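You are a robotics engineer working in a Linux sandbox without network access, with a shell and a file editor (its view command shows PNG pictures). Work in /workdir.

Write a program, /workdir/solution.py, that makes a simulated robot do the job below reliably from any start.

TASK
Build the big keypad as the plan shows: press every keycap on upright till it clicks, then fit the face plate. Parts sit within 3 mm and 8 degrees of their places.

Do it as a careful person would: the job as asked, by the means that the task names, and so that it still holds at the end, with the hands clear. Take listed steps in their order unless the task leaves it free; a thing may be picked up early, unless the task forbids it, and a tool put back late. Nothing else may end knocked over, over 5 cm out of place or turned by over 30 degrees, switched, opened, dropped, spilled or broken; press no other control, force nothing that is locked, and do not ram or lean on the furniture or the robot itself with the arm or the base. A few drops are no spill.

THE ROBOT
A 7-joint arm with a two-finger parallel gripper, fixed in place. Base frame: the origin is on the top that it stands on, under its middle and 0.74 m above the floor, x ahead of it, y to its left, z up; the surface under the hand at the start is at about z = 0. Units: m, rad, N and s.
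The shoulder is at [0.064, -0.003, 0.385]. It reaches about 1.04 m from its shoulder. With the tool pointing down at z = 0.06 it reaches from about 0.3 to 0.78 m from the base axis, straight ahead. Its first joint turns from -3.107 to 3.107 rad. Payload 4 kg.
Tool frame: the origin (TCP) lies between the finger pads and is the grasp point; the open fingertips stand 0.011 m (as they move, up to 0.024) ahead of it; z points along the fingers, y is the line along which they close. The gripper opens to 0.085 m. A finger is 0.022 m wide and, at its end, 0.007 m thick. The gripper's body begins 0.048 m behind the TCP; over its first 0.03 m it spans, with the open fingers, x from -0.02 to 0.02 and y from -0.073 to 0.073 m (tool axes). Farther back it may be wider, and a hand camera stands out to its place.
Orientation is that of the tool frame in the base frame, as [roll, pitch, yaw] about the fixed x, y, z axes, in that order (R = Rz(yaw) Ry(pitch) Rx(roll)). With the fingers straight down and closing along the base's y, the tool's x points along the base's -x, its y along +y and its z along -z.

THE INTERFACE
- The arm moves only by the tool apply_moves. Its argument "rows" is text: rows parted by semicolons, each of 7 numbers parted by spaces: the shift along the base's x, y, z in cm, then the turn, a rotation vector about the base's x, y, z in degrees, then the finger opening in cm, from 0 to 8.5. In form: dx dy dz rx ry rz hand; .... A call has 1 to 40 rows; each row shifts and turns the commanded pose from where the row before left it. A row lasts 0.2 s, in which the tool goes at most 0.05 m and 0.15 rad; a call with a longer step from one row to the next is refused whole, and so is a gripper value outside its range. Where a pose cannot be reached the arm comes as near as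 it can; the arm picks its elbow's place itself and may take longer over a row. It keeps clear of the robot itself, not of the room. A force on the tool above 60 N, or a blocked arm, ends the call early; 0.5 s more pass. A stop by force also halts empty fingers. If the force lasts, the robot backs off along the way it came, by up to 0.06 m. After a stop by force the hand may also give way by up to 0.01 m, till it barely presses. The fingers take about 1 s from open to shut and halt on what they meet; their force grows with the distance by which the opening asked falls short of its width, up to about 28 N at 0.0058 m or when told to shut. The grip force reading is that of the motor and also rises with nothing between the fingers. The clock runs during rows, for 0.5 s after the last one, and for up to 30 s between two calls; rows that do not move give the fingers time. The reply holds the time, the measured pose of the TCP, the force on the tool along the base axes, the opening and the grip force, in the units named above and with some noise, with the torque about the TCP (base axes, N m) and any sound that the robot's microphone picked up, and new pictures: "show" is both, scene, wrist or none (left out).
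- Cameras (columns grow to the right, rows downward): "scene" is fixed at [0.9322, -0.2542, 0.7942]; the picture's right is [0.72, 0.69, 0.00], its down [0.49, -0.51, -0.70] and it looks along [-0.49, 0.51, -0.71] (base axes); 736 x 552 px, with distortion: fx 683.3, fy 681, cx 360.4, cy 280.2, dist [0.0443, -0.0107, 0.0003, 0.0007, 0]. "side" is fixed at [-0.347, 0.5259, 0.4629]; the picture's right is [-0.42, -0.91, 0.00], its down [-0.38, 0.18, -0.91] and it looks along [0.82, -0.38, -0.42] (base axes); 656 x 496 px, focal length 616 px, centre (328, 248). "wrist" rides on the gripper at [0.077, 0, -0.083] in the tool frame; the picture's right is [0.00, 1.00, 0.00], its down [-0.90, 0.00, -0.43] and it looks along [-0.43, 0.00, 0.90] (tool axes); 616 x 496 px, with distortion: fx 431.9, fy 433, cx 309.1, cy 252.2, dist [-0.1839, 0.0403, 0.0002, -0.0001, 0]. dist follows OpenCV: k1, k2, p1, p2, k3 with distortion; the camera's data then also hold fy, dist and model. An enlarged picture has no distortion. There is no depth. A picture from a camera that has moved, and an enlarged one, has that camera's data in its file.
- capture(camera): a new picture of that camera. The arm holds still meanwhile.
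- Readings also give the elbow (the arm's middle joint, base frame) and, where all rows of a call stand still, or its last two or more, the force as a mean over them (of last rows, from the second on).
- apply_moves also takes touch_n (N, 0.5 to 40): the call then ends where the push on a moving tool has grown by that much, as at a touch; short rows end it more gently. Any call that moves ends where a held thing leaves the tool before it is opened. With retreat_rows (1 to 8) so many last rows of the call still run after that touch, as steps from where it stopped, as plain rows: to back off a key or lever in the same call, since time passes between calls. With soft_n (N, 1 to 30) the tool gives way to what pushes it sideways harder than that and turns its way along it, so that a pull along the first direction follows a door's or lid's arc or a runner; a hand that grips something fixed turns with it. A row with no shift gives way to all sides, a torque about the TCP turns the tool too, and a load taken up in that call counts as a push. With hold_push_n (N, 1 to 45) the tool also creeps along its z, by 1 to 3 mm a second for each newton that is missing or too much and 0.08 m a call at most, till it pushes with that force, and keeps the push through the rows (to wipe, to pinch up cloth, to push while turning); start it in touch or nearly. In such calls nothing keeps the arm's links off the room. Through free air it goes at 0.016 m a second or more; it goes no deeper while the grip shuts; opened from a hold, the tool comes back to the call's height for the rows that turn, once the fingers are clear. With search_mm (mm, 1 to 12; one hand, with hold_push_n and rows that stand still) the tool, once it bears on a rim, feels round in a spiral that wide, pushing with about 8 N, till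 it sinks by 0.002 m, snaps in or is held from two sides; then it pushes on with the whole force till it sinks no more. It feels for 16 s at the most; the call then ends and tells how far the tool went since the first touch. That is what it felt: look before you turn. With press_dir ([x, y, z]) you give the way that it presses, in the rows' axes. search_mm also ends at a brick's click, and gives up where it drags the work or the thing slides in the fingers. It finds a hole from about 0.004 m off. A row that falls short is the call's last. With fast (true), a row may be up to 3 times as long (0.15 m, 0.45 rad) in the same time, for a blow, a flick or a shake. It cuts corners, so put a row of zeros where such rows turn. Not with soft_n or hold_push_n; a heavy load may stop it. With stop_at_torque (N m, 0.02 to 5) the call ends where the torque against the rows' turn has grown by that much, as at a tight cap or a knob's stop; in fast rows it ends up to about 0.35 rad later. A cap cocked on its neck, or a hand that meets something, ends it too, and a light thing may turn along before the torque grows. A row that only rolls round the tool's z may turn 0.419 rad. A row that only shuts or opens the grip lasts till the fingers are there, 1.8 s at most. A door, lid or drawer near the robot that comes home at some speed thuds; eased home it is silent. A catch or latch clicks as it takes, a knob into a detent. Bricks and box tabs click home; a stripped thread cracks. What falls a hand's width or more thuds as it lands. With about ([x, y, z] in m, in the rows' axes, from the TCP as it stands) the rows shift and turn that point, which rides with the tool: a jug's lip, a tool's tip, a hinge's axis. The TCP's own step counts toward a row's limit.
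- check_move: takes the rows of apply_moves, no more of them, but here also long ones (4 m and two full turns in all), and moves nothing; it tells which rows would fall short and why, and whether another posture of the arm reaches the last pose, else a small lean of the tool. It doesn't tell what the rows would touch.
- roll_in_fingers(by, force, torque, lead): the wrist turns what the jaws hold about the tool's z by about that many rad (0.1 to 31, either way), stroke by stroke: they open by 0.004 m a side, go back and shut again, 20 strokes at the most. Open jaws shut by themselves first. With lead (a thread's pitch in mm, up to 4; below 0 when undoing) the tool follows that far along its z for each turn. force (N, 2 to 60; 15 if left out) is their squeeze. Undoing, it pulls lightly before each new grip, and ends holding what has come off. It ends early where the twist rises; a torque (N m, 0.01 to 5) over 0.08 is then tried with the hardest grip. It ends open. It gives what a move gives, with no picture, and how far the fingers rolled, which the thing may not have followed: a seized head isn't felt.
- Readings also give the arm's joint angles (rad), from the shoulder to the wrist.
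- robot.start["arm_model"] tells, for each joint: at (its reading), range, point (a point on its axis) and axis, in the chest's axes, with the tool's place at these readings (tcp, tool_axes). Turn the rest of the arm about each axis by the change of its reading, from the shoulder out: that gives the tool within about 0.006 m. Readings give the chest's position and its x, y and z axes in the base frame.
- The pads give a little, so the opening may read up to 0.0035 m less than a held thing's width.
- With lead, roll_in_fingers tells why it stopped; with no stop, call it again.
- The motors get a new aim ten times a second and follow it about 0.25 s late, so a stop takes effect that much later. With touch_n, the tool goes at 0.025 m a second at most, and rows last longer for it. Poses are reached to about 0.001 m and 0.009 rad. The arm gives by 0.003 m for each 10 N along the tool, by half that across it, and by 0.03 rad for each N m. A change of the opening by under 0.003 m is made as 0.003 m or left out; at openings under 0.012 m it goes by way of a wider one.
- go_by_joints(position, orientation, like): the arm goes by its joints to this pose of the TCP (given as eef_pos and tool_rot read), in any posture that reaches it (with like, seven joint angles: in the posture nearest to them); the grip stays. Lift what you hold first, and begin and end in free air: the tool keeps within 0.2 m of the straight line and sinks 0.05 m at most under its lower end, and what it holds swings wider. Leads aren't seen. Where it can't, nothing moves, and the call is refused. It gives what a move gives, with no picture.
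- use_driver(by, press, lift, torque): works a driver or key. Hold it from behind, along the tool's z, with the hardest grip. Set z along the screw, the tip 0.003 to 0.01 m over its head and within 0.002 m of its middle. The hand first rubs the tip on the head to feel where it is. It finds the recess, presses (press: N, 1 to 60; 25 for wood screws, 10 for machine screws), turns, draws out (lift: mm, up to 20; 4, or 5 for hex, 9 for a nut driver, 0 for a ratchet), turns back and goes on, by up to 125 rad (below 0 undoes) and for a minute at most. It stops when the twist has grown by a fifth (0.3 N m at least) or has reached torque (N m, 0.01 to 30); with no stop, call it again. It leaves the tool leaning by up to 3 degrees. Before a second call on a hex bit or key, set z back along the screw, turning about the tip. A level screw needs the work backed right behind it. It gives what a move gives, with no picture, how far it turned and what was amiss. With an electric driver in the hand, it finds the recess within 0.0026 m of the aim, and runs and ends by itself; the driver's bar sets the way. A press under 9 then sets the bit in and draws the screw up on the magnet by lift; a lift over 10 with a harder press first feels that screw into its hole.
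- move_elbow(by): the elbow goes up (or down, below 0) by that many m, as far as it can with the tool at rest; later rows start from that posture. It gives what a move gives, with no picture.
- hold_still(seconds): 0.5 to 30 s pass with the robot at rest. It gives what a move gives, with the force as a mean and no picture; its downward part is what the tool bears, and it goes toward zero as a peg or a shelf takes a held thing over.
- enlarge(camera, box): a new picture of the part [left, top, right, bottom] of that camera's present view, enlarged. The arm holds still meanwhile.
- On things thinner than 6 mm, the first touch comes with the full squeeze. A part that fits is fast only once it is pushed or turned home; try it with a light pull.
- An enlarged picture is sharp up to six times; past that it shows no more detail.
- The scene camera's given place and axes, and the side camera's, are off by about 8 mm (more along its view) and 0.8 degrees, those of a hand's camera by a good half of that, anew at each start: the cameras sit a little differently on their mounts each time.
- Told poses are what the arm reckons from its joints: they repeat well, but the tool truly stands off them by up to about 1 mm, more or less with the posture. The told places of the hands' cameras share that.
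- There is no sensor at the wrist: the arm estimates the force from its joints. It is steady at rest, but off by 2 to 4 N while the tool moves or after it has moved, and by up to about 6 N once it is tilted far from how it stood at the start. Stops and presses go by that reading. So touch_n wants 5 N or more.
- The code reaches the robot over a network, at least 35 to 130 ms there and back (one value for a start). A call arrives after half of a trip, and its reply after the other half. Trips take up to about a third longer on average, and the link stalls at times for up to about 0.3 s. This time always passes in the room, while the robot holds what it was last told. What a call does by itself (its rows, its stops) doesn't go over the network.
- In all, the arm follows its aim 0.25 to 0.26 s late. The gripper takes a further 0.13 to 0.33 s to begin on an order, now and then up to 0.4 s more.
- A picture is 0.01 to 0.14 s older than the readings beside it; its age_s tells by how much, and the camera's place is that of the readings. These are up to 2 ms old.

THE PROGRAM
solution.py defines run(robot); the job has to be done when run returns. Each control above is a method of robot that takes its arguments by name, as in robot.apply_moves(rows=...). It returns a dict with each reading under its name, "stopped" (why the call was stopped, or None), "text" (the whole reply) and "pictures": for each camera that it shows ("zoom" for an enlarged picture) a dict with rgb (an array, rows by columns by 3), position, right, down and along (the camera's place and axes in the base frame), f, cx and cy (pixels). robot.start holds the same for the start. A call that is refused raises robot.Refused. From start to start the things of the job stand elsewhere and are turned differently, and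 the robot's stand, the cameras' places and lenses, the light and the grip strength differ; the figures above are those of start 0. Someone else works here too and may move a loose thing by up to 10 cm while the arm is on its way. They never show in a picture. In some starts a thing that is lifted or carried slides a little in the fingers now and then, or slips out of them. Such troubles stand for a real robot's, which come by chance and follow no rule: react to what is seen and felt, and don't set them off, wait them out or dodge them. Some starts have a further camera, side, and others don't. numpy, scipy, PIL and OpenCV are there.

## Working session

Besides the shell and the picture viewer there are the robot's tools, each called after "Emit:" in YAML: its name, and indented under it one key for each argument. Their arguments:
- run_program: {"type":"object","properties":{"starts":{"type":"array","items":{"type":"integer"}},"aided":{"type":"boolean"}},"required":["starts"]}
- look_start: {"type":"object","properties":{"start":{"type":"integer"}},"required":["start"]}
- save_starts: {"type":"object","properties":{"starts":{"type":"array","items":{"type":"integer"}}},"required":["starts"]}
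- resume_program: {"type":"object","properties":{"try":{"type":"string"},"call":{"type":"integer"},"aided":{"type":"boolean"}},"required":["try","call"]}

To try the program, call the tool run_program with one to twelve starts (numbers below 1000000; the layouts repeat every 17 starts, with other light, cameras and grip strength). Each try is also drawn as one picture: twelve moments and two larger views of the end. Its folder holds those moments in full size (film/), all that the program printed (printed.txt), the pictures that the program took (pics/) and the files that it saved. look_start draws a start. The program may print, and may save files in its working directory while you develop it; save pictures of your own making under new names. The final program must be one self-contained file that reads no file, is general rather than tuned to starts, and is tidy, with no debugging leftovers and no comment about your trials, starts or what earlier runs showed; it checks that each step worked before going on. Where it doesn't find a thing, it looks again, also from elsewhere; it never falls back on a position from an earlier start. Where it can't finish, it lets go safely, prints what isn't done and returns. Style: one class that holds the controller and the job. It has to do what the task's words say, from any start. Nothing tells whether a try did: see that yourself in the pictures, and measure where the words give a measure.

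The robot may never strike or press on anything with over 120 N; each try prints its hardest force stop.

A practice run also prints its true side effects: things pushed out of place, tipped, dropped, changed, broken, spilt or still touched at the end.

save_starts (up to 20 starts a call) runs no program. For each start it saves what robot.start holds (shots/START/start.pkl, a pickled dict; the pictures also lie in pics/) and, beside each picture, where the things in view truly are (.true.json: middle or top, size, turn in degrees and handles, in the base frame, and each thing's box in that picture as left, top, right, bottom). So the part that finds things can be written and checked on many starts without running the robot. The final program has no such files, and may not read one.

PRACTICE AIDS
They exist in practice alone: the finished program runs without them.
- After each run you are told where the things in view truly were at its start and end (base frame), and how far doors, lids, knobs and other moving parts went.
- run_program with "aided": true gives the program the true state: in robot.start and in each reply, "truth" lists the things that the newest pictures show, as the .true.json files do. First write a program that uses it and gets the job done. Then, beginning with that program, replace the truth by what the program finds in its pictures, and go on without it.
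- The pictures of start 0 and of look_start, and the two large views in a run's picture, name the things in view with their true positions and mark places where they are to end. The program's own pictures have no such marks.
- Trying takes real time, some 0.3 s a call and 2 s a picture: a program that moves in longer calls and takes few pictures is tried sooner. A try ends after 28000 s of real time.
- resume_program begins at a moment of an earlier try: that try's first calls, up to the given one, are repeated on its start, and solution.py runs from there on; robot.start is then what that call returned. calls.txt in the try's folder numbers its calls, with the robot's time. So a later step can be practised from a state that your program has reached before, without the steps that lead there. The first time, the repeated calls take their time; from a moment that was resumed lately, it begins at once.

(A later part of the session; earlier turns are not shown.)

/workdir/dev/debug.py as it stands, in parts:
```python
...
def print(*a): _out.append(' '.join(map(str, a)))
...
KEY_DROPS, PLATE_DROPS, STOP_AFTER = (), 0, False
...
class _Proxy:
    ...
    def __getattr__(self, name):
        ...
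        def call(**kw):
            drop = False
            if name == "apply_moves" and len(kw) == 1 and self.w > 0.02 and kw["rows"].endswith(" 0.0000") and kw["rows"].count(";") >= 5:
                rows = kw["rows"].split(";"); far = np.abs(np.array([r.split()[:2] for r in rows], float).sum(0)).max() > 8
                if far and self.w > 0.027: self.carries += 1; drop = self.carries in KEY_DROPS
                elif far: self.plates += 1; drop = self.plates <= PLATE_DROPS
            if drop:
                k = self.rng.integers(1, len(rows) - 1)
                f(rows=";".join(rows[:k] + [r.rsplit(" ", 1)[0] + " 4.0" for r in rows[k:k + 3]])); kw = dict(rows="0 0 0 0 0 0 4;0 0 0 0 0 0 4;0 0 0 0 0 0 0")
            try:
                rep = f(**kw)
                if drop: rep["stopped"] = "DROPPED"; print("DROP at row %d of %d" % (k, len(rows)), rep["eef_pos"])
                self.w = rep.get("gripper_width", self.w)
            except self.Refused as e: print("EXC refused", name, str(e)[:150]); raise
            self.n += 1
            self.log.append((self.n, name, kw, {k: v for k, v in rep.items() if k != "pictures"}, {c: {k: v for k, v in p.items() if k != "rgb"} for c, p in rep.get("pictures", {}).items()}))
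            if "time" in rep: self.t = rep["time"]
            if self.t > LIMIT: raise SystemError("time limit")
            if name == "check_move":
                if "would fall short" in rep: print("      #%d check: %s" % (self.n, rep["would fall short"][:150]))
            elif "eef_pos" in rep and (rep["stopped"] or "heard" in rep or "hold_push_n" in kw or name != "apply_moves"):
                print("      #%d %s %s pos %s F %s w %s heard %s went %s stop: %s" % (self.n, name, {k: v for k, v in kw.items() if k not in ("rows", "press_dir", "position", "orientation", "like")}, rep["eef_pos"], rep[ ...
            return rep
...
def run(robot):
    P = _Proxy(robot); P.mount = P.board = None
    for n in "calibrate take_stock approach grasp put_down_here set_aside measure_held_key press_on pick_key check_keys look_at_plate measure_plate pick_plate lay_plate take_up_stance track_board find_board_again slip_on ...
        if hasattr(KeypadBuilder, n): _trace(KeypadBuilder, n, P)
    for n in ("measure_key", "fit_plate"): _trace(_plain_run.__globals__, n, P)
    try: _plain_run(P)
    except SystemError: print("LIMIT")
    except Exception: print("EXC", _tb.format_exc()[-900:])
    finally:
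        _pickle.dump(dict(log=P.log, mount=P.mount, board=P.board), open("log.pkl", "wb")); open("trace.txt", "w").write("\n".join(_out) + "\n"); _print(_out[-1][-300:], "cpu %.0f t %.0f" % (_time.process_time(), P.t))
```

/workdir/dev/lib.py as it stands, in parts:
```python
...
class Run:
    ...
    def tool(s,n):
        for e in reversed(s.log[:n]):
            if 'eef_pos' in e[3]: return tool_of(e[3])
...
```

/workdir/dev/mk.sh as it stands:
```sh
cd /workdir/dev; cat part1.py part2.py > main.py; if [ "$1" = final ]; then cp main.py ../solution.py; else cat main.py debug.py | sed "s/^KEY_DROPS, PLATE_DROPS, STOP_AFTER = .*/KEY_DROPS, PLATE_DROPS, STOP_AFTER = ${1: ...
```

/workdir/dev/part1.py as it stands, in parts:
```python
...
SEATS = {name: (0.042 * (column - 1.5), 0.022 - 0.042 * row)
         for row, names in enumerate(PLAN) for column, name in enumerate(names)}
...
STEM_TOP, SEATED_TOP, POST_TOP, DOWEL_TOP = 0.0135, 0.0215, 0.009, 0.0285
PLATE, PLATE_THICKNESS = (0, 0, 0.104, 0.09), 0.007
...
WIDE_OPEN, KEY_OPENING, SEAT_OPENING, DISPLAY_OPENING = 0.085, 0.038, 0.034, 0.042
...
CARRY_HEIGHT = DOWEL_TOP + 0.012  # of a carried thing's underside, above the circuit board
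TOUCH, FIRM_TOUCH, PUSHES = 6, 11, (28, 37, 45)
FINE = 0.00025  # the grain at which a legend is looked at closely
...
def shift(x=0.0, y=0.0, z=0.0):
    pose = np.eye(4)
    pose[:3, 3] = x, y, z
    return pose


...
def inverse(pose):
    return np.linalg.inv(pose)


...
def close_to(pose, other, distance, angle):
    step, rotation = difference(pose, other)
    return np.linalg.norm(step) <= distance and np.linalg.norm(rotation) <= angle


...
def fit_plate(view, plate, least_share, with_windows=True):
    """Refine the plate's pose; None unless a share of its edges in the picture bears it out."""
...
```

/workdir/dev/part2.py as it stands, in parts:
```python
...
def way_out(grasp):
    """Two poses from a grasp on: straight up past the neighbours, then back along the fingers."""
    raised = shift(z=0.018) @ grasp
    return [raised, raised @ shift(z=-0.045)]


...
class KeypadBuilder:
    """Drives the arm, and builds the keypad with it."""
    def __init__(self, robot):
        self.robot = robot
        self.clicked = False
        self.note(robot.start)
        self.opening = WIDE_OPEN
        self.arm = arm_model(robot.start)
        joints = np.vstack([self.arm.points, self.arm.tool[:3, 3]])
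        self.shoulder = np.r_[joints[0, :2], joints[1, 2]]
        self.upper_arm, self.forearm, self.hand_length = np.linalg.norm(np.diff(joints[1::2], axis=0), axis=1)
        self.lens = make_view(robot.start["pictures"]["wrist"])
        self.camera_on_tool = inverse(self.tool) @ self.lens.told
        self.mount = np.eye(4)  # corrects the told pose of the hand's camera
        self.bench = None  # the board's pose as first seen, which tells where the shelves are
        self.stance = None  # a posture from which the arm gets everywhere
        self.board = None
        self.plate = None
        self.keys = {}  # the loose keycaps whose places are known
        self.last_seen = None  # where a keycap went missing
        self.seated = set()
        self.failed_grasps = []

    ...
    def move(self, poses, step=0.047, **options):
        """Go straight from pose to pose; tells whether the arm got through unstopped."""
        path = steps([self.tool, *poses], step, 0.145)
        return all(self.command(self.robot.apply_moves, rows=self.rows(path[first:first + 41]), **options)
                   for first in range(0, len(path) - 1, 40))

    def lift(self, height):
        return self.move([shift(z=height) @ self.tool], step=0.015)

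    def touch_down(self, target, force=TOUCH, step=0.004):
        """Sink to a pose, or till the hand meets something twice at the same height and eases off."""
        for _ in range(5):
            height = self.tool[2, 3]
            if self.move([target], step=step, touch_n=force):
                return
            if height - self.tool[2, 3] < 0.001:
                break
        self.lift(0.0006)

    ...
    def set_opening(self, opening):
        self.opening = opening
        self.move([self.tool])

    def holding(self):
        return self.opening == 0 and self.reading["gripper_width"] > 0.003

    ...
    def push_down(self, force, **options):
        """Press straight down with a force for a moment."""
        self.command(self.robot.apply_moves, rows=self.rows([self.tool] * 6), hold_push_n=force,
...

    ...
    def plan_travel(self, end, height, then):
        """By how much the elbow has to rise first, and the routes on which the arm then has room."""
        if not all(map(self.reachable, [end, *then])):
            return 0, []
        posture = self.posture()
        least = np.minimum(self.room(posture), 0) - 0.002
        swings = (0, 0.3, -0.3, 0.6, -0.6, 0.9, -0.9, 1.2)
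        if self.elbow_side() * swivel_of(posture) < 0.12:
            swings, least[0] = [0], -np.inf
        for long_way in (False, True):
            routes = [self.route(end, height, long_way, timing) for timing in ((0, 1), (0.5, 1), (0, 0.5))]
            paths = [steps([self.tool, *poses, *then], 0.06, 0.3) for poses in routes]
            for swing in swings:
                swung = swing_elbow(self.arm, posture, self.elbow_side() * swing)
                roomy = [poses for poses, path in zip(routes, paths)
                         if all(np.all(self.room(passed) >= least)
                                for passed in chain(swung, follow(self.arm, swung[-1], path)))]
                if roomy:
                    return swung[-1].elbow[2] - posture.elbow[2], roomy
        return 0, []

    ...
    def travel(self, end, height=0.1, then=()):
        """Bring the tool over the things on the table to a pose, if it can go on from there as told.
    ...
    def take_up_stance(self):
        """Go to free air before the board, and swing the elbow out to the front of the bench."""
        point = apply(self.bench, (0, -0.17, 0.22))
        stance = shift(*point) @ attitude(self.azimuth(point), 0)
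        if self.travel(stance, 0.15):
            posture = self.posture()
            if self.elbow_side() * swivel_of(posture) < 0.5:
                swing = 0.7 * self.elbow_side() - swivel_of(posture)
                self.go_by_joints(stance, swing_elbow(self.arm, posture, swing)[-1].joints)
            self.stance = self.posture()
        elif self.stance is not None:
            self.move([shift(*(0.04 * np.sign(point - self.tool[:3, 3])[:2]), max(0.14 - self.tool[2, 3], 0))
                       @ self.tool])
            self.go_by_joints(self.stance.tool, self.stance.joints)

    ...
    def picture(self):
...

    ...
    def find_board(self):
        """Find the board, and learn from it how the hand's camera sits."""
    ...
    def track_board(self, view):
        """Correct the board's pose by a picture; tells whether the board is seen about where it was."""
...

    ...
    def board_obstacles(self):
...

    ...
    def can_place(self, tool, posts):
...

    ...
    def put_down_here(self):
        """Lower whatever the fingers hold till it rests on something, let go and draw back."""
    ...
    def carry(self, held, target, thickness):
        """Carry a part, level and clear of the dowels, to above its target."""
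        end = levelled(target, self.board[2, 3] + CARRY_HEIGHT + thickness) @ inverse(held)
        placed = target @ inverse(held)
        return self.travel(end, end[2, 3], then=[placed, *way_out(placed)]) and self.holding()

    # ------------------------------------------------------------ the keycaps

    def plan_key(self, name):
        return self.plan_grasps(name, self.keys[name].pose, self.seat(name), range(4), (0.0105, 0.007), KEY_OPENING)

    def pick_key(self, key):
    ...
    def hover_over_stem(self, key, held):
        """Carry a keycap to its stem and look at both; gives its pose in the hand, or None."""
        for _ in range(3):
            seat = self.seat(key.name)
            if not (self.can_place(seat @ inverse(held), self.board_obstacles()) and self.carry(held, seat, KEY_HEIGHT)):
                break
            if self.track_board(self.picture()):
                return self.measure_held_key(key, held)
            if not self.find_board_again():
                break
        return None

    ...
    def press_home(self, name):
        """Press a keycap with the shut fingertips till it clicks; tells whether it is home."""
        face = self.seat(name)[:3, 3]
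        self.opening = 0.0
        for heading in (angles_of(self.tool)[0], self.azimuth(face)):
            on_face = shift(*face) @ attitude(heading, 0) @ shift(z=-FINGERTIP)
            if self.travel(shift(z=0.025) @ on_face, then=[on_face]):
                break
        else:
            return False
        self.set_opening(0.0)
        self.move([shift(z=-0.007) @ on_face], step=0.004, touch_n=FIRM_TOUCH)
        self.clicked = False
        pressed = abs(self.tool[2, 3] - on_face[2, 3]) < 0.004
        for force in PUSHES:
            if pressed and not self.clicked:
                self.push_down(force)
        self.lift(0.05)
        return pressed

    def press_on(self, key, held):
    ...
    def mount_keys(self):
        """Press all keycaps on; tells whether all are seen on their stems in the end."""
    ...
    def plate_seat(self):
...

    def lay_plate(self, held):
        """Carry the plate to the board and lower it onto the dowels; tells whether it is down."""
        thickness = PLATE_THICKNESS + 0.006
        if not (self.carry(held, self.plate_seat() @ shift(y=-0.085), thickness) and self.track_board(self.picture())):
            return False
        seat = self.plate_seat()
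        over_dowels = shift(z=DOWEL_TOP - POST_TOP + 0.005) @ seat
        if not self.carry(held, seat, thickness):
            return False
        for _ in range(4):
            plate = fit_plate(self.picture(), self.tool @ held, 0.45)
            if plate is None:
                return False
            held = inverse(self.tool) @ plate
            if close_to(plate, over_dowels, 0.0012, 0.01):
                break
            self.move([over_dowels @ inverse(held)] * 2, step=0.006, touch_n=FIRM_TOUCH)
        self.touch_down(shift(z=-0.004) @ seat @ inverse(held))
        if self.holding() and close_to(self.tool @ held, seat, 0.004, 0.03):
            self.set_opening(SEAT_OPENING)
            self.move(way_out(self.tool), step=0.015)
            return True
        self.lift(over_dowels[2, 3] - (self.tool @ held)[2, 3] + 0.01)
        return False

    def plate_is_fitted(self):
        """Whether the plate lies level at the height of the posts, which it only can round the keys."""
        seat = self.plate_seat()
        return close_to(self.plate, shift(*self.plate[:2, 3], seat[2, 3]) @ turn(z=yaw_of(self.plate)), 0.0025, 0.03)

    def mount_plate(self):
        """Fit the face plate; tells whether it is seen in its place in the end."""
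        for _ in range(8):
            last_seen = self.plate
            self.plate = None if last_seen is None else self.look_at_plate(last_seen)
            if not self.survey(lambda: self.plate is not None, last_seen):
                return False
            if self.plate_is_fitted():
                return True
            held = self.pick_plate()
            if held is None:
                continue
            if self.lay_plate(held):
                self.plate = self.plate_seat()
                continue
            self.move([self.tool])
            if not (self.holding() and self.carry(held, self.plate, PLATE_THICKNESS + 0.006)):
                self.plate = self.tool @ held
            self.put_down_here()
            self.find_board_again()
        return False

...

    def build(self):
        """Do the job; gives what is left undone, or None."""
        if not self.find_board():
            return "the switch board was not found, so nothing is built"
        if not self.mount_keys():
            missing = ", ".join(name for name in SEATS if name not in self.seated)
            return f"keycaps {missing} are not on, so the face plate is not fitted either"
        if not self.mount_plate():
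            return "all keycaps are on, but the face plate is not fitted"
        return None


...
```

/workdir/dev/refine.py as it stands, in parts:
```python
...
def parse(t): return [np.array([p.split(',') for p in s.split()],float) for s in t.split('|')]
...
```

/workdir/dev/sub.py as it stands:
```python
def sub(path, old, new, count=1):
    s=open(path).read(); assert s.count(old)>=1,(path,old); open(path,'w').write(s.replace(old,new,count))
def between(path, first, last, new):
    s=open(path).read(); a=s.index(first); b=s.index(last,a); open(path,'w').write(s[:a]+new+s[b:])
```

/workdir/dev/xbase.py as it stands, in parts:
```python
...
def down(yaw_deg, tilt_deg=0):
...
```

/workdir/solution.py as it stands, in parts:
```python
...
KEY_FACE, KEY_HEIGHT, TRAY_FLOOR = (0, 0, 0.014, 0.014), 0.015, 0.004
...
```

```bash
cd /workdir/runs; python3 - <<'EOF'
import glob,re,collections
c=collections.Counter(); ex=[]
for f in sorted(glob.glob('01[2-5]_*/trace.txt')):
    L=open(f).read().split('\n'); cur=[]
    for l in L:
        m=re.match(r"\s*#(\d+) apply_moves (\{.*?\}) pos \[(.*?)\] F \[(.*?)\] w (\S+) heard (\S+)",l)
        if m: cur.append(('P' if 'hold' in m[2] else 'T')+('f' if float(m[5])<0.003 else 'k')+('!' if m[6]=='snap' else ''))
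        if re.match(r'\s*measure_held_key',l): cur.append('m')
        if l.startswith('pick_key'): cur=[]
        if l.startswith('press_on'):
            k=' '.join(cur)+' '+l.split()[-1]; c[k]+=1
            if 'Pf Pf Pf' in k: ex.append(f.split('/')[0])
for k,v in c.most_common(): print(v,k)
print(collections.Counter(ex))
EOF
```

```text
204 m Tk Tk m Tf Pf! True
85 m Tk m Tf Pf! True
32 m Tk! Tk True
21 m Tk Tk m Tf! Pf Pf Pf True
18 Tf False
17 m Tk! True
17 m Tk Tk! Tk True
14 m Tk m Tf! Pf Pf Pf True
7 Tk Tk False
3 m Tk Tk! True
2 m Tk m m Tk m Tf Pf! True
2 m Tk m Tk m Tk m Tk Tk Tk Tk False
2 m Tk m Tk m Tk m Tk Tk Tk False
1 m Tk m m Tk m m Tk Pk m m Tk Pk m Tf Pf! True
1 m Tk m m Tk m m Tk m Tf Pf! True
1 m Tk Tk Tk m Tf Pf! True
1 m Tk Tk m m Tk Tk! Tk True
1 m Tk m m Tk m Tk Tk Tk False
Counter({'012_start11': 4, '013_start108': 4, '012_start7': 3, '012_start9': 2, '013_start100': 2, '013_start105': 2, '013_start106': 2, '014_start5': 2, '012_start10': 1, '012_start12': 1, '012_start16': 1, '012_start20': 1, '012_start8': 1, '013_start102': 1, '013_start107': 1, '013_start111': 1, '014_start1': 1, '014_start2': 1, '015_start1': 1, '015_start10': 1, '015_start3': 1, '015_start6': 1})
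```

```bash
cd /workdir/dev; cp part1.py part1_015.py; cp part2.py part2_015.py; cat > e2.py <<'EOF'
from sub import *
P='part2.py'
sub(P,'swings = (0, 0.3, -0.3, 0.6, -0.6, 0.9, -0.9, 1.2)','swings = (0, 0.3, -0.3, 0.15, -0.15, 0.6, -0.6, 0.9, -0.9, 1.2)')
sub(P,'''            self.move([shift(*(0.04 * np.sign(point - self.tool[:3, 3])[:2]), max(0.14 - self.tool[2, 3], 0))
                       @ self.tool])
''','''            self.rise_to(0.18)
            self.move([shift(*(0.04 * np.sign(point - self.tool[:3, 3])[:2])) @ self.tool])
''')
sub(P,'''    def touch_down(self''','''    def rise_to(self, height):
        if self.tool[2, 3] < height:
            self.lift(height - self.tool[2, 3])

    def touch_down(self''')
sub(P,'''        placed = target @ inverse(held)
        return self.travel(end, end[2, 3], then=[placed, *way_out(placed)]) and self.holding()
''','''        placed = target @ inverse(held)
        for _ in range(2):
            arrived = self.travel(end, end[2, 3], then=[placed, *way_out(placed)])
            if arrived or not self.holding():
                return arrived and self.holding()
            self.take_up_stance()
        return False
''')
sub(P,'''        self.move([shift(z=-0.007) @ on_face], step=0.004, touch_n=FIRM_TOUCH)
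        self.clicked = False
        pressed = abs(self.tool[2, 3] - on_face[2, 3]) < 0.004
        for force in PUSHES:
            if pressed and not self.clicked:
                self.push_down(force)
        self.lift(0.05)
        return pressed
''','''        self.clicked = False
        self.move([shift(z=-0.007) @ on_face], step=0.004, touch_n=FIRM_TOUCH)
        on_keycap = abs(self.tool[2, 3] - on_face[2, 3]) < 0.004
        for force in PUSHES:
            if on_keycap and not self.clicked:
                self.push_down(force)
        self.lift(0.05)
        return on_keycap
''')
sub(P,'''        """Press a keycap with the shut fingertips till it clicks; tells whether it is home."""
''','''        """Press a keycap with the shut fingertips till it clicks; tells whether it is home.

        One that bears the hardest push in silence, at the right height, has clicked before.
        """
''')
between(P,'    def lay_plate(self, held):','    def plate_is_fitted(self):','''    def measure_held_plate(self, held):
        """Where the plate now sits in the fingers, or None."""
        plate = fit_plate(self.picture(), self.tool @ held, 0.45)
        return None if plate is None else inverse(self.tool) @ plate

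    def hover_over_dowels(self, held):
        """Carry the plate to just above the dowels; gives its pose in the hand, or None.

        It stops short of the board first, where the camera sees the board past it.
        """
        if not (self.carry(held, self.plate_seat() @ shift(y=-0.085), PLATE_ROOM)
                and self.track_board(self.picture()) and self.carry(held, self.plate_seat(), PLATE_ROOM)):
            return None
        over_dowels = shift(z=DOWEL_TOP - POST_TOP + 0.005) @ self.plate_seat()
        for _ in range(4):
            held = self.measure_held_plate(held)
            if held is None or close_to(self.tool @ held, over_dowels, 0.0012, 0.01):
                break
            self.move([over_dowels @ inverse(held)] * 2, step=0.006, touch_n=FIRM_TOUCH)
        return held

    def lay_plate(self, held):
        """Lower the plate onto the dowels and let go; tells whether it is down."""
        held = self.hover_over_dowels(held)
        if held is None:
            return False
        seat = self.plate_seat()

        def is_down(held):
            return held is not None and close_to(self.tool @ held, seat, 0.004, 0.03)

        self.touch_down(shift(z=-0.004) @ seat @ inverse(held))
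        if self.holding() and (is_down(held) or is_down(self.measure_held_plate(held))):
            self.set_opening(SEAT_OPENING)
            self.move(way_out(self.tool), step=0.015)
            return True
        self.rise_to((shift(z=CARRY_HEIGHT - POST_TOP) @ seat @ inverse(held))[2, 3])
        return False

''')
sub(P,'self.carry(held, self.plate, PLATE_THICKNESS + 0.006)','self.carry(held, self.plate, PLATE_ROOM)')
sub('part1.py','''TOUCH, FIRM_TOUCH''','''PLATE_ROOM = PLATE_THICKNESS + 0.006  # a carried plate may sag or slide down
TOUCH, FIRM_TOUCH''')
s=open(P).read(); a=s.index('    def build(self):')
open(P,'w').write(s[:a]+'''    def undone(self):
        """What is left of the job, in words."""
        missing = [name for name in SEATS if name not in self.seated]
        keycaps = f"keycaps not pressed on: {', '.join(missing)}; " if missing else ""
        return ("switch board not found; " if self.board is None else "") + keycaps + "face plate not fitted"

    def build(self):
        """Do the job and say how it went; the hand ends empty and clear of everything."""
        try:
            built = self.find_board() and self.mount_keys() and self.mount_plate()
        except Exception as error:
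            print(f"Stopped by {type(error).__name__}: {error}")
            built = False
        self.put_down_here()
        self.rise_to(0.15)
        print("The keypad is built." if built else f"Not done: {self.undone()}.")


def run(robot):
    KeypadBuilder(robot).build()
''')
EOF
python3 e2.py; sh mk.sh final; awk 'length>118{print FILENAME": "FNR": "length}' part1.py part2.py; python3 -m pyflakes ../solution.py 2>&1 | head; grep -n "def put_down_here" -A10 part2.py
```

```text
part2.py: 579: 121
python3.13: No module named pyflakes
522:    def put_down_here(self):
523-        """Lower whatever the fingers hold till it rests on something, let go and draw back."""
524-        self.move([self.tool])
525-        if self.holding():
526-            drop = fingertip_height(self.tool) - self.table_height() + 0.003
527-            self.touch_down(shift(z=-drop) @ self.tool)
528-            self.set_opening(min(self.reading["gripper_width"] + 0.008, WIDE_OPEN))
529-            self.move(way_out(self.tool))
530-
531-    def carry(self, held, target, thickness):
532-        """Carry a part, level and clear of the dowels, to above its target."""
```

```bash
cd /workdir/dev; cat > e3.py <<'EOF'
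from sub import *
P='part2.py'
sub(P,"self.rise_to((shift(z=CARRY_HEIGHT - POST_TOP) @ seat @ inverse(held))[2, 3])","self.lift(CARRY_HEIGHT - POST_TOP)")
sub(P,'''            if not (self.can_place(seat @ inverse(held), self.board_obstacles()) and self.carry(held, seat, KEY_HEIGHT)):
                break
''','''            placeable = self.can_place(seat @ inverse(held), self.board_obstacles())
            if not (placeable and self.carry(held, seat, KEY_HEIGHT)):
                break
''')
EOF
python3 e3.py; sh mk.sh final; cat > unused.py <<'EOF'
import ast,re,collections
src=open('/workdir/solution.py').read(); t=ast.parse(src)
loads=collections.Counter(n.id for n in ast.walk(t) if isinstance(n,ast.Name) and isinstance(n.ctx,ast.Load))
attrs=collections.Counter(n.attr for n in ast.walk(t) if isinstance(n,ast.Attribute) and isinstance(n.ctx,ast.Load))
for n in ast.walk(t):
    if isinstance(n,ast.FunctionDef) and not loads[n.name] and not attrs[n.name]: print('fn',n.name)
    if isinstance(n,ast.Name) and isinstance(n.ctx,ast.Store) and not loads[n.id] and n.id!='_': print('name',n.id,n.lineno)
    if isinstance(n,ast.Attribute) and isinstance(n.ctx,ast.Store) and not attrs[n.attr]: print('attr',n.attr)
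    if isinstance(n,(ast.Import,ast.ImportFrom)):
        for a in n.names:
            if not loads[a.asname or a.name]: print('import',a.name)
for f in ast.walk(t):
    if isinstance(f,ast.FunctionDef):
        l={n.id for n in ast.walk(f) if isinstance(n,ast.Name) and isinstance(n.ctx,ast.Load)}
        for n in ast.walk(f):
            if isinstance(n,ast.Name) and isinstance(n.ctx,ast.Store) and n.id not in l and n.id!='_': print('local',f.name,n.id)
        for a in f.args.args:
            if a.arg not in l and a.arg!='self': print('arg',f.name,a.arg)
print(len(src.split('\n')),max(map(len,src.split('\n'))),sum(len(l)>110 for l in src.split('\n')))
EOF
python3 unused.py; python3 kin.py 0 1 6 13 2>&1 | cut -c1-200
```

```text
fn run
fn __init__
1371 117 15
0 <-3.1 2.9 0.0|0.0 0.0 0.0> 12 shelf 0.037/0.037 lim 0.11 dev 0.09 swings 1 t 184 cpu 21 stance 0.72 t9 t36 sw1 1/-5/0.1 1/-5/0.1 3/10/0.4 plate 0/10/0.3
1 <-21.9 0.0 0.0|-2.0 0.0 0.0> 12 shelf 0.307/0.123 lim 0.10 dev 0.03 swings 2 t 189 cpu 17 stance 0.73 t8 t33 sw1 1/-5/0.2 0/-10/0.2 1/-15/0.3 1/-15/0.3 3/10/0.4 plate 0/10/0.3
6 <-5.9 -9.1 0.0|0.0 0.0 0.0> 12 shelf 0.315/0.102 lim 0.11 dev 0.01 swings 3 t 190 cpu 21 stance 0.71 t12 t39 sw2 1/-5/0.1 1/-5/0.1 3/20/0.5 plate 0/15/0.4
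13 <10.1 -12.0 0.0|0.0 0.0 0.0> 12 shelf 0.114/0.113 lim 0.13 dev 0.01 swings 3 t 215 cpu 19 stance 0.71 t13 t41 sw2 1/-5/0.1 0/10/0.3 1/35/1.2* plate 0/20/0.5
```

```bash
cd /workdir/dev; python3 - <<'EOF'
from sub import *
between('debug.py','''            if name == "apply_moves" and len(kw) == 1''','''            try:''','''            if name == "apply_moves" and 0.02 < self.w < 0.027 and kw["rows"].endswith(" 0.0000") and PLATE_DROPS:
                rows = kw["rows"].split(";"); self.plates += 1
                if self.plates == 1: self.when = self.rng.choice([1, 2, 2, 2, 3, 3, 4])
                drop = self.plates == self.when
            if drop:
                k = self.rng.integers(0, len(rows))
                f(rows=";".join(rows[:k] + [r.rsplit(" ", 1)[0] + " 4.0" for r in rows[k:k + 3]])); kw = dict(rows="0 0 0 0 0 0 4;0 0 0 0 0 0 4;0 0 0 0 0 0 0")
''')
sub('debug.py','print("DROP at row %d of %d" % (k, len(rows))','print("DROP call %d at row %d of %d" % (self.when, k, len(rows))')
sub('debug.py','look_at_plate measure_plate','look_at_plate hover_over_dowels')
EOF
sh mk.sh "(), 1, False"; grep -n "^KEY_DROPS" ../solution.py
```

```text
1380:KEY_DROPS, PLATE_DROPS, STOP_AFTER = (), 1, False
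```

Emit:
run_program:
  starts: [1,2,4,5,7,9,11,12,13,14]

```text
start 1: the program ran to its end; ended at 505 s after 351 calls; force stops 0; side effects: none; picture: runs/016_start1/film.png
truly, at the start (base frame, m): face plate middle [0.328, -0.67, 0.018], turned -89.0 degrees; number keycap middle [0.239, -0.04, 0.012], turned -82.0 degrees; clear keycap middle [0.239, -0.1, 0.012], turned -95.0 degrees; number keycap middle [0.239, -0.16, 0.012], turned -6.0 degrees; number keycap middle [0.239, -0.22, 0.012], turned -102.0 degrees; number keycap middle [0.311, -0.04, 0.012], turned -96.0 degrees; number keycap middle [0.311, -0.1, 0.012], turned -178.0 degrees; confirm keycap middle [0.311, -0.16, 0.012], turned -86.0 degrees; number keycap middle [0.311, -0.22, 0.012], turned -76.0 degrees; number keycap middle [0.19, -0.583, 0.012], turned -96.0 degrees; number keycap middle [0.191, -0.643, 0.012], turned -83.0 degrees; cancel keycap middle [0.192, -0.703, 0.012], turned -92.0 degrees; number keycap middle [0.194, -0.763, 0.012], turned 4.0 degrees
truly, at the end (base frame, m): face plate middle [0.27, -0.4, 0.052], turned -91.0 degrees; number keycap middle [0.208, -0.336, 0.042], turned -90.0 degrees; clear keycap middle [0.249, -0.462, 0.042], turned -90.0 degrees; number keycap middle [0.292, -0.379, 0.042], turned -90.0 degrees; number keycap middle [0.207, -0.42, 0.042], turned -91.0 degrees; number keycap middle [0.25, -0.336, 0.042], turned -90.0 degrees; number keycap middle [0.292, -0.337, 0.042], turned -91.0 degrees; confirm keycap middle [0.207, -0.462, 0.042], turned -90.0 degrees; number keycap middle [0.249, -0.42, 0.042], turned -91.0 degrees; number keycap middle [0.291, -0.421, 0.042], turned -91.0 degrees; number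 keycap middle [0.208, -0.378, 0.042], turned -90.0 degrees; cancel keycap middle [0.291, -0.463, 0.042], turned -90.0 degrees; number keycap middle [0.25, -0.378, 0.042], turned -90.0 degrees; switch board middle [0.27, -0.399, 0.029], turned -90.0 degrees; small keycap tray middle [0.275, -0.13, 0.006], turned -90.0 degrees; keypad plan middle [0.558, -0.387, 0.133], turned -90.0 degrees
The keypad is built. cpu 47 t 505

start 2: the program ran to its end; ended at 739 s after 531 calls; force stops 0; side effects: none; picture: runs/016_start2/film.png
truly, at the start (base frame, m): face plate middle [0.724, 0.333, 0.018], turned -3.0 degrees; number keycap middle [0.09, 0.239, 0.012], turned 8.0 degrees; clear keycap middle [0.15, 0.239, 0.012], turned -5.0 degrees; number keycap middle [0.21, 0.239, 0.012], turned 84.0 degrees; number keycap middle [0.27, 0.239, 0.012], turned -12.0 degrees; number keycap middle [0.09, 0.311, 0.012], turned -6.0 degrees; number keycap middle [0.15, 0.311, 0.012], turned -88.0 degrees; confirm keycap middle [0.21, 0.311, 0.012], turned 4.0 degrees; number keycap middle [0.27, 0.311, 0.012], turned 14.0 degrees; number keycap middle [0.626, 0.203, 0.012], turned -10.0 degrees; number keycap middle [0.686, 0.199, 0.012], turned 3.0 degrees; cancel keycap middle [0.746, 0.196, 0.012], turned -6.0 degrees; number keycap middle [0.806, 0.192, 0.012], turned 90.0 degrees; switch board middle [0.45, 0.27, 0.029], turned 0.0 degrees; large keycap tray middle [0.722, 0.299, 0.006], turned -3.0 degrees; keypad plan middle [0.441, 0.566, 0.133], turned 0.0 degrees
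truly, at the end (base frame, m): face plate middle [0.448, 0.275, 0.07], turned -3.0 degrees; number keycap middle [0.386, 0.207, 0.042], turned -1.0 degrees; clear keycap middle [0.513, 0.249, 0.042], turned -1.0 degrees; number keycap middle [0.429, 0.291, 0.042], turned 0.0 degrees; number keycap middle [0.47, 0.207, 0.042], turned 0.0 degrees; number keycap middle [0.387, 0.249, 0.042], turned 0.0 degrees; number keycap middle [0.387, 0.291, 0.042], turned 0.0 degrees; confirm keycap middle [0.512, 0.207, 0.042], turned 0.0 degrees; number keycap middle [0.471, 0.249, 0.042], turned 0.0 degrees; number keycap middle [0.471, 0.291, 0.042], turned 0.0 degrees; number keycap middle [0.428, 0.207, 0.042], turned 0.0 degrees; cancel keycap middle [0.513, 0.291, 0.042], turned 0.0 degrees; number keycap middle [0.429, 0.249, 0.042], turned 0.0 degrees; switch board middle [0.45, 0.269, 0.029], turned 0.0 degrees; small keycap tray middle [0.18, 0.275, 0.006], turned 0.0 degrees; large keycap tray middle [0.722, 0.299, 0.006], turned -3.0 degrees
Not done: face plate not fitted. cpu 51 t 739

start 4: the program ran to its end; ended at 533 s after 376 calls; force stops 0; side effects: none; picture: runs/016_start4/film.png
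truly, at the start (base frame, m): face plate middle [0.722, 0.324, 0.018], turned 1.0 degrees; number keycap middle [0.09, 0.239, 0.012], turned 8.0 degrees; clear keycap middle [0.15, 0.239, 0.012], turned -5.0 degrees; number keycap middle [0.21, 0.239, 0.012], turned 84.0 degrees; number keycap middle [0.27, 0.239, 0.012], turned -12.0 degrees; number keycap middle [0.09, 0.311, 0.012], turned -6.0 degrees; number keycap middle [0.15, 0.311, 0.012], turned -88.0 degrees; confirm keycap middle [0.21, 0.311, 0.012], turned 4.0 degrees; number keycap middle [0.27, 0.311, 0.012], turned 14.0 degrees; number keycap middle [0.634, 0.187, 0.012], turned -6.0 degrees; number keycap middle [0.692, 0.174, 0.012], turned -153.0 degrees; cancel keycap middle [0.754, 0.189, 0.012], turned -2.0 degrees; number keycap middle [0.822, 0.171, 0.012], turned -22.0 degrees; switch board middle [0.45, 0.27, 0.029], turned 0.0 degrees; small keycap tray middle [0.18, 0.275, 0.006], turned 0.0 degrees
truly, at the end (base frame, m): face plate middle [0.45, 0.269, 0.052], turned 0.0 degrees; number keycap middle [0.387, 0.208, 0.042], turned 0.0 degrees; clear keycap middle [0.513, 0.249, 0.042], turned 1.0 degrees; number keycap middle [0.429, 0.291, 0.042], turned 0.0 degrees; number keycap middle [0.471, 0.207, 0.042], turned 0.0 degrees; number keycap middle [0.387, 0.25, 0.042], turned 0.0 degrees; number keycap middle [0.387, 0.292, 0.042], turned 0.0 degrees; confirm keycap middle [0.513, 0.207, 0.042], turned 0.0 degrees; number keycap middle [0.471, 0.249, 0.042], turned 0.0 degrees; number keycap middle [0.471, 0.291, 0.042], turned 0.0 degrees; number keycap middle [0.429, 0.207, 0.042], turned 0.0 degrees; cancel keycap middle [0.513, 0.291, 0.042], turned 0.0 degrees; number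 keycap middle [0.429, 0.249, 0.042], turned -1.0 degrees; switch board middle [0.45, 0.269, 0.029], turned 0.0 degrees; small keycap tray middle [0.18, 0.275, 0.006], turned 0.0 degrees; keypad plan middle [0.413, 0.57, 0.133], turned 0.0 degrees
The keypad is built. cpu 49 t 533

start 5: the program ran to its end; ended at 470 s after 349 calls; force stops 0; side effects: none; picture: runs/016_start5/film.png
truly, at the start (base frame, m): face plate middle [0.72, 0.339, 0.018], turned 0.0 degrees; number keycap middle [0.09, 0.239, 0.012], turned 8.0 degrees; clear keycap middle [0.15, 0.239, 0.012], turned -5.0 degrees; number keycap middle [0.21, 0.239, 0.012], turned 84.0 degrees; number keycap middle [0.27, 0.239, 0.012], turned -12.0 degrees; number keycap middle [0.09, 0.311, 0.012], turned -6.0 degrees; number keycap middle [0.15, 0.311, 0.012], turned -88.0 degrees; confirm keycap middle [0.21, 0.311, 0.012], turned 4.0 degrees; number keycap middle [0.27, 0.311, 0.012], turned 14.0 degrees; number keycap middle [0.63, 0.203, 0.012], turned -7.0 degrees; number keycap middle [0.69, 0.203, 0.012], turned 6.0 degrees; cancel keycap middle [0.75, 0.203, 0.012], turned -3.0 degrees; number keycap middle [0.877, 0.267, 0.008], turned -173.0 degrees; switch board middle [0.45, 0.27, 0.029], turned 0.0 degrees; keypad plan middle [0.451, 0.563, 0.133], turned 0.0 degrees; small keycap tray middle [0.18, 0.275, 0.006], turned 0.0 degrees
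truly, at the end (base frame, m): face plate middle [0.449, 0.268, 0.052], turned 0.0 degrees; number keycap middle [0.387, 0.207, 0.042], turned 0.0 degrees; clear keycap middle [0.513, 0.249, 0.042], turned 0.0 degrees; number keycap middle [0.429, 0.291, 0.042], turned 0.0 degrees; number keycap middle [0.471, 0.207, 0.042], turned 0.0 degrees; number keycap middle [0.387, 0.249, 0.042], turned 0.0 degrees; number keycap middle [0.387, 0.291, 0.042], turned 0.0 degrees; confirm keycap middle [0.513, 0.207, 0.042], turned 0.0 degrees; number keycap middle [0.471, 0.249, 0.042], turned 0.0 degrees; number keycap middle [0.471, 0.291, 0.042], turned 0.0 degrees; number keycap middle [0.429, 0.207, 0.042], turned 0.0 degrees; cancel keycap middle [0.513, 0.291, 0.042], turned 0.0 degrees; number keycap middle [0.429, 0.249, 0.042], turned 0.0 degrees; switch board middle [0.45, 0.269, 0.029], turned 0.0 degrees; small keycap tray middle [0.18, 0.275, 0.006], turned 0.0 degrees; keypad plan middle [0.451, 0.563, 0.133], turned 0.0 degrees
The keypad is built. cpu 35 t 470

start 7: the program ran to its end; ended at 481 s after 351 calls; force stops 0; side effects: none; picture: runs/016_start7/film.png
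truly, at the start (base frame, m): face plate middle [0.714, 0.333, 0.018], turned -3.0 degrees; number keycap middle [0.09, 0.239, 0.012], turned 8.0 degrees; clear keycap middle [0.15, 0.239, 0.012], turned -5.0 degrees; number keycap middle [0.21, 0.239, 0.012], turned 84.0 degrees; number keycap middle [0.27, 0.239, 0.012], turned -12.0 degrees; number keycap middle [0.09, 0.311, 0.012], turned -6.0 degrees; number keycap middle [0.15, 0.311, 0.012], turned -88.0 degrees; confirm keycap middle [0.21, 0.311, 0.012], turned 4.0 degrees; number keycap middle [0.27, 0.311, 0.012], turned 14.0 degrees; number keycap middle [0.616, 0.203, 0.012], turned -10.0 degrees; number keycap middle [0.676, 0.199, 0.012], turned 3.0 degrees; cancel keycap middle [0.723, 0.189, 0.012], turned -117.0 degrees; number keycap middle [0.796, 0.192, 0.012], turned 90.0 degrees; switch board middle [0.45, 0.27, 0.029], turned 0.0 degrees; keypad plan middle [0.455, 0.57, 0.133], turned 0.0 degrees; small keycap tray middle [0.18, 0.275, 0.006], turned 0.0 degrees
truly, at the end (base frame, m): face plate middle [0.449, 0.27, 0.052], turned 0.0 degrees; number keycap middle [0.386, 0.208, 0.042], turned 0.0 degrees; clear keycap middle [0.513, 0.249, 0.042], turned 0.0 degrees; number keycap middle [0.429, 0.291, 0.042], turned 0.0 degrees; number keycap middle [0.47, 0.207, 0.042], turned 0.0 degrees; number keycap middle [0.387, 0.25, 0.042], turned 0.0 degrees; number keycap middle [0.387, 0.292, 0.042], turned 0.0 degrees; confirm keycap middle [0.512, 0.207, 0.042], turned 0.0 degrees; number keycap middle [0.471, 0.249, 0.042], turned 0.0 degrees; number keycap middle [0.471, 0.291, 0.042], turned 0.0 degrees; number keycap middle [0.428, 0.207, 0.042], turned 0.0 degrees; cancel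 keycap middle [0.513, 0.291, 0.042], turned 0.0 degrees; number keycap middle [0.429, 0.249, 0.042], turned 0.0 degrees; switch board middle [0.45, 0.269, 0.029], turned 0.0 degrees; small keycap tray middle [0.18, 0.275, 0.006], turned 0.0 degrees; keypad plan middle [0.455, 0.57, 0.133], turned 0.0 degrees
The keypad is built. cpu 35 t 481

start 9: the program ran to its end; ended at 504 s after 354 calls; force stops 0; side effects: none; picture: runs/016_start9/film.png
truly, at the start (base frame, m): face plate middle [0.725, 0.329, 0.018], turned 1.0 degrees; number keycap middle [0.09, 0.239, 0.012], turned 8.0 degrees; clear keycap middle [0.15, 0.239, 0.012], turned -5.0 degrees; number keycap middle [0.21, 0.239, 0.012], turned 84.0 degrees; number keycap middle [0.27, 0.239, 0.012], turned -12.0 degrees; number keycap middle [0.09, 0.311, 0.012], turned -6.0 degrees; number keycap middle [0.15, 0.311, 0.012], turned -88.0 degrees; confirm keycap middle [0.21, 0.311, 0.012], turned 4.0 degrees; number keycap middle [0.27, 0.311, 0.012], turned 14.0 degrees; number keycap middle [0.638, 0.191, 0.012], turned -6.0 degrees; number keycap middle [0.698, 0.192, 0.012], turned 7.0 degrees; cancel keycap middle [0.758, 0.194, 0.012], turned -2.0 degrees; number keycap middle [0.818, 0.195, 0.012], turned 94.0 degrees; switch board middle [0.45, 0.27, 0.029], turned 0.0 degrees; small keycap tray middle [0.18, 0.275, 0.006], turned 0.0 degrees; large keycap tray middle [0.726, 0.295, 0.006], turned 1.0 degrees
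truly, at the end (base frame, m): face plate middle [0.45, 0.267, 0.052], turned -1.0 degrees; number keycap middle [0.386, 0.207, 0.042], turned -1.0 degrees; clear keycap middle [0.512, 0.247, 0.042], turned 0.0 degrees; number keycap middle [0.429, 0.29, 0.042], turned -1.0 degrees; number keycap middle [0.47, 0.206, 0.042], turned 0.0 degrees; number keycap middle [0.386, 0.249, 0.042], turned -1.0 degrees; number keycap middle [0.387, 0.291, 0.042], turned 0.0 degrees; confirm keycap middle [0.512, 0.205, 0.042], turned 0.0 degrees; number keycap middle [0.47, 0.248, 0.042], turned -1.0 degrees; number keycap middle [0.471, 0.29, 0.042], turned -1.0 degrees; number keycap middle [0.428, 0.206, 0.042], turned -1.0 degrees; cancel keycap middle [0.513, 0.289, 0.042], turned 0.0 degrees; number keycap middle [0.428, 0.248, 0.042], turned 1.0 degrees; switch board middle [0.45, 0.268, 0.029], turned -1.0 degrees; small keycap tray middle [0.18, 0.275, 0.006], turned 0.0 degrees; keypad plan middle [0.48, 0.563, 0.133], turned 2.0 degrees
The keypad is built. cpu 38 t 504

start 11: the program ran to its end; ended at 509 s after 345 calls; force stops 0; side effects: none; picture: runs/016_start11/film.png
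truly, at the start (base frame, m): face plate middle [0.714, 0.335, 0.018], turned 3.0 degrees; number keycap middle [0.091, 0.246, 0.012], turned 4.0 degrees; clear keycap middle [0.151, 0.242, 0.012], turned -9.0 degrees; number keycap middle [0.211, 0.239, 0.012], turned 80.0 degrees; number keycap middle [0.271, 0.235, 0.012], turned -16.0 degrees; number keycap middle [0.095, 0.318, 0.012], turned -10.0 degrees; number keycap middle [0.155, 0.314, 0.012], turned -92.0 degrees; confirm keycap middle [0.215, 0.311, 0.012], turned 0.0 degrees; number keycap middle [0.275, 0.307, 0.012], turned 10.0 degrees; number keycap middle [0.632, 0.194, 0.012], turned -4.0 degrees; number keycap middle [0.679, 0.2, 0.012], turned 106.0 degrees; cancel keycap middle [0.757, 0.179, 0.012], turned 175.0 degrees; number keycap middle [0.824, 0.186, 0.012], turned 154.0 degrees; switch board middle [0.45, 0.27, 0.029], turned 0.0 degrees; hole punch lever middle [0.877, -0.32, 0.138], turned to -0.0 degrees (shut 0.0, open 16.0)
truly, at the end (base frame, m): face plate middle [0.449, 0.27, 0.052], turned 0.0 degrees; number keycap middle [0.387, 0.207, 0.042], turned -1.0 degrees; clear keycap middle [0.513, 0.249, 0.042], turned 0.0 degrees; number keycap middle [0.429, 0.291, 0.042], turned -1.0 degrees; number keycap middle [0.471, 0.207, 0.042], turned 0.0 degrees; number keycap middle [0.387, 0.249, 0.042], turned 0.0 degrees; number keycap middle [0.387, 0.291, 0.042], turned 0.0 degrees; confirm keycap middle [0.513, 0.207, 0.042], turned 0.0 degrees; number keycap middle [0.471, 0.249, 0.042], turned 0.0 degrees; number keycap middle [0.471, 0.291, 0.042], turned 0.0 degrees; number keycap middle [0.429, 0.207, 0.042], turned 0.0 degrees; cancel keycap middle [0.513, 0.291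, 0.042], turned 0.0 degrees; number keycap middle [0.429, 0.249, 0.042], turned 0.0 degrees; switch board middle [0.45, 0.269, 0.029], turned 0.0 degrees; small keycap tray middle [0.183, 0.276, 0.006], turned -4.0 degrees; keypad plan middle [0.46, 0.572, 0.133], turned 0.0 degrees
truly, parts that move: hole punch lever turns from 0 (shut) to 16 (open) degrees: -0 at the start, -0 to -0 on the way, -0 at the end
The keypad is built. cpu 46 t 508

start 12: the program ran to its end; ended at 683 s after 527 calls; force stops 0; side effects: none; picture: runs/016_start12/film.png
truly, at the start (base frame, m): face plate middle [0.72, 0.339, 0.018], turned 0.0 degrees; number keycap middle [0.09, 0.239, 0.012], turned 8.0 degrees; clear keycap middle [0.15, 0.239, 0.012], turned -5.0 degrees; number keycap middle [0.21, 0.239, 0.012], turned 84.0 degrees; number keycap middle [0.27, 0.239, 0.012], turned -12.0 degrees; number keycap middle [0.09, 0.311, 0.012], turned -6.0 degrees; number keycap middle [0.15, 0.311, 0.012], turned -88.0 degrees; confirm keycap middle [0.21, 0.311, 0.012], turned 4.0 degrees; number keycap middle [0.27, 0.311, 0.012], turned 14.0 degrees; number keycap middle [0.63, 0.203, 0.012], turned -7.0 degrees; number keycap middle [0.688, 0.192, 0.012], turned -99.0 degrees; cancel keycap middle [0.75, 0.203, 0.012], turned -3.0 degrees; number keycap middle [0.866, 0.184, 0.008], turned -5.0 degrees; switch board middle [0.45, 0.27, 0.029], turned 0.0 degrees; small keycap tray middle [0.18, 0.275, 0.006], turned 0.0 degrees; keypad plan middle [0.455, 0.572, 0.133], turned 0.0 degrees
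truly, at the end (base frame, m): face plate middle [0.454, 0.279, 0.071], turned -2.0 degrees; number keycap middle [0.388, 0.207, 0.042], turned 0.0 degrees; clear keycap middle [0.514, 0.25, 0.042], turned 1.0 degrees; number keycap middle [0.43, 0.291, 0.042], turned 0.0 degrees; number keycap middle [0.472, 0.207, 0.042], turned 0.0 degrees; number keycap middle [0.388, 0.249, 0.042], turned 1.0 degrees; number keycap middle [0.388, 0.291, 0.042], turned 1.0 degrees; confirm keycap middle [0.514, 0.208, 0.042], turned 0.0 degrees; number keycap middle [0.472, 0.249, 0.042], turned 0.0 degrees; number keycap middle [0.472, 0.291, 0.042], turned 0.0 degrees; number keycap middle [0.43, 0.207, 0.042], turned 0.0 degrees; cancel keycap middle [0.514, 0.292, 0.042], turned 0.0 degrees; number keycap middle [0.43, 0.249, 0.042], turned 1.0 degrees; switch board middle [0.451, 0.269, 0.029], turned 0.0 degrees; small keycap tray middle [0.18, 0.275, 0.006], turned 0.0 degrees; large keycap tray middle [0.72, 0.305, 0.006], turned 0.0 degrees
Not done: face plate not fitted. cpu 48 t 683

start 13: the program ran to its end; ended at 519 s after 385 calls; force stops 0; side effects: none; picture: runs/016_start13/film.png
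truly, at the start (base frame, m): face plate middle [0.759, 0.347, 0.018], turned 0.0 degrees; number keycap middle [0.14, 0.239, 0.012], turned 8.0 degrees; clear keycap middle [0.2, 0.239, 0.012], turned -5.0 degrees; number keycap middle [0.26, 0.239, 0.012], turned 84.0 degrees; number keycap middle [0.32, 0.239, 0.012], turned -12.0 degrees; number keycap middle [0.14, 0.311, 0.012], turned -6.0 degrees; number keycap middle [0.2, 0.311, 0.012], turned -88.0 degrees; confirm keycap middle [0.26, 0.311, 0.012], turned 4.0 degrees; number keycap middle [0.32, 0.311, 0.012], turned 14.0 degrees; number keycap middle [0.668, 0.211, 0.012], turned -7.0 degrees; number keycap middle [0.907, 0.198, 0.008], turned -97.0 degrees; cancel keycap middle [0.788, 0.21, 0.012], turned -3.0 degrees; number keycap middle [0.744, 0.101, 0.008], turned -87.0 degrees; switch board middle [0.5, 0.27, 0.029], turned 0.0 degrees; keypad plan middle [0.5, 0.57, 0.133], turned 0.0 degrees; small keycap tray middle [0.23, 0.275, 0.006], turned 0.0 degrees
truly, at the end (base frame, m): face plate middle [0.499, 0.269, 0.052], turned 0.0 degrees; number keycap middle [0.437, 0.207, 0.042], turned 1.0 degrees; clear keycap middle [0.563, 0.25, 0.042], turned 0.0 degrees; number keycap middle [0.478, 0.291, 0.042], turned 0.0 degrees; number keycap middle [0.521, 0.208, 0.042], turned 0.0 degrees; number keycap middle [0.437, 0.249, 0.042], turned 0.0 degrees; number keycap middle [0.436, 0.291, 0.042], turned 1.0 degrees; confirm keycap middle [0.563, 0.208, 0.042], turned 0.0 degrees; number keycap middle [0.521, 0.25, 0.042], turned 0.0 degrees; number keycap middle [0.52, 0.292, 0.042], turned 0.0 degrees; number keycap middle [0.479, 0.207, 0.042], turned 0.0 degrees; cancel keycap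 middle [0.562, 0.292, 0.042], turned 1.0 degrees; number keycap middle [0.479, 0.249, 0.042], turned 0.0 degrees; switch board middle [0.499, 0.27, 0.029], turned 0.0 degrees; small keycap tray middle [0.23, 0.275, 0.006], turned 0.0 degrees; keypad plan middle [0.5, 0.57, 0.133], turned 0.0 degrees
The keypad is built. cpu 42 t 519

start 14: the program ran to its end; ended at 528 s after 378 calls; force stops 0; side effects: none; picture: runs/016_start14/film.png
truly, at the start (base frame, m): face plate middle [0.708, 0.33, 0.018], turned 2.0 degrees; number keycap middle [0.09, 0.239, 0.012], turned 8.0 degrees; clear keycap middle [0.15, 0.239, 0.012], turned -5.0 degrees; number keycap middle [0.21, 0.239, 0.012], turned 84.0 degrees; number keycap middle [0.27, 0.239, 0.012], turned -12.0 degrees; number keycap middle [0.09, 0.311, 0.012], turned -6.0 degrees; number keycap middle [0.15, 0.311, 0.012], turned -88.0 degrees; confirm keycap middle [0.21, 0.311, 0.012], turned 4.0 degrees; number keycap middle [0.27, 0.311, 0.012], turned 14.0 degrees; number keycap middle [0.623, 0.191, 0.012], turned -5.0 degrees; number keycap middle [0.683, 0.193, 0.012], turned 8.0 degrees; cancel keycap middle [0.743, 0.195, 0.012], turned -1.0 degrees; number keycap middle [0.878, 0.264, 0.008], turned 126.0 degrees
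truly, at the end (base frame, m): face plate middle [0.451, 0.269, 0.052], turned 0.0 degrees; number keycap middle [0.387, 0.208, 0.042], turned 0.0 degrees; clear keycap middle [0.513, 0.25, 0.042], turned -2.0 degrees; number keycap middle [0.429, 0.292, 0.042], turned 0.0 degrees; number keycap middle [0.471, 0.208, 0.042], turned 0.0 degrees; number keycap middle [0.387, 0.25, 0.042], turned 0.0 degrees; number keycap middle [0.387, 0.292, 0.042], turned 0.0 degrees; confirm keycap middle [0.513, 0.208, 0.042], turned 0.0 degrees; number keycap middle [0.471, 0.25, 0.042], turned 0.0 degrees; number keycap middle [0.471, 0.292, 0.042], turned 0.0 degrees; number keycap middle [0.429, 0.208, 0.042], turned 1.0 degrees; cancel keycap middle [0.513, 0.292, 0.042], turned -1.0 degrees; number keycap middle [0.429, 0.25, 0.042], turned 0.0 degrees; switch board middle [0.45, 0.27, 0.029], turned 0.0 degrees; small keycap tray middle [0.18, 0.275, 0.006], turned 0.0 degrees; keypad plan middle [0.45, 0.57, 0.133], turned 0.0 degrees
The keypad is built. cpu 37 t 528
```

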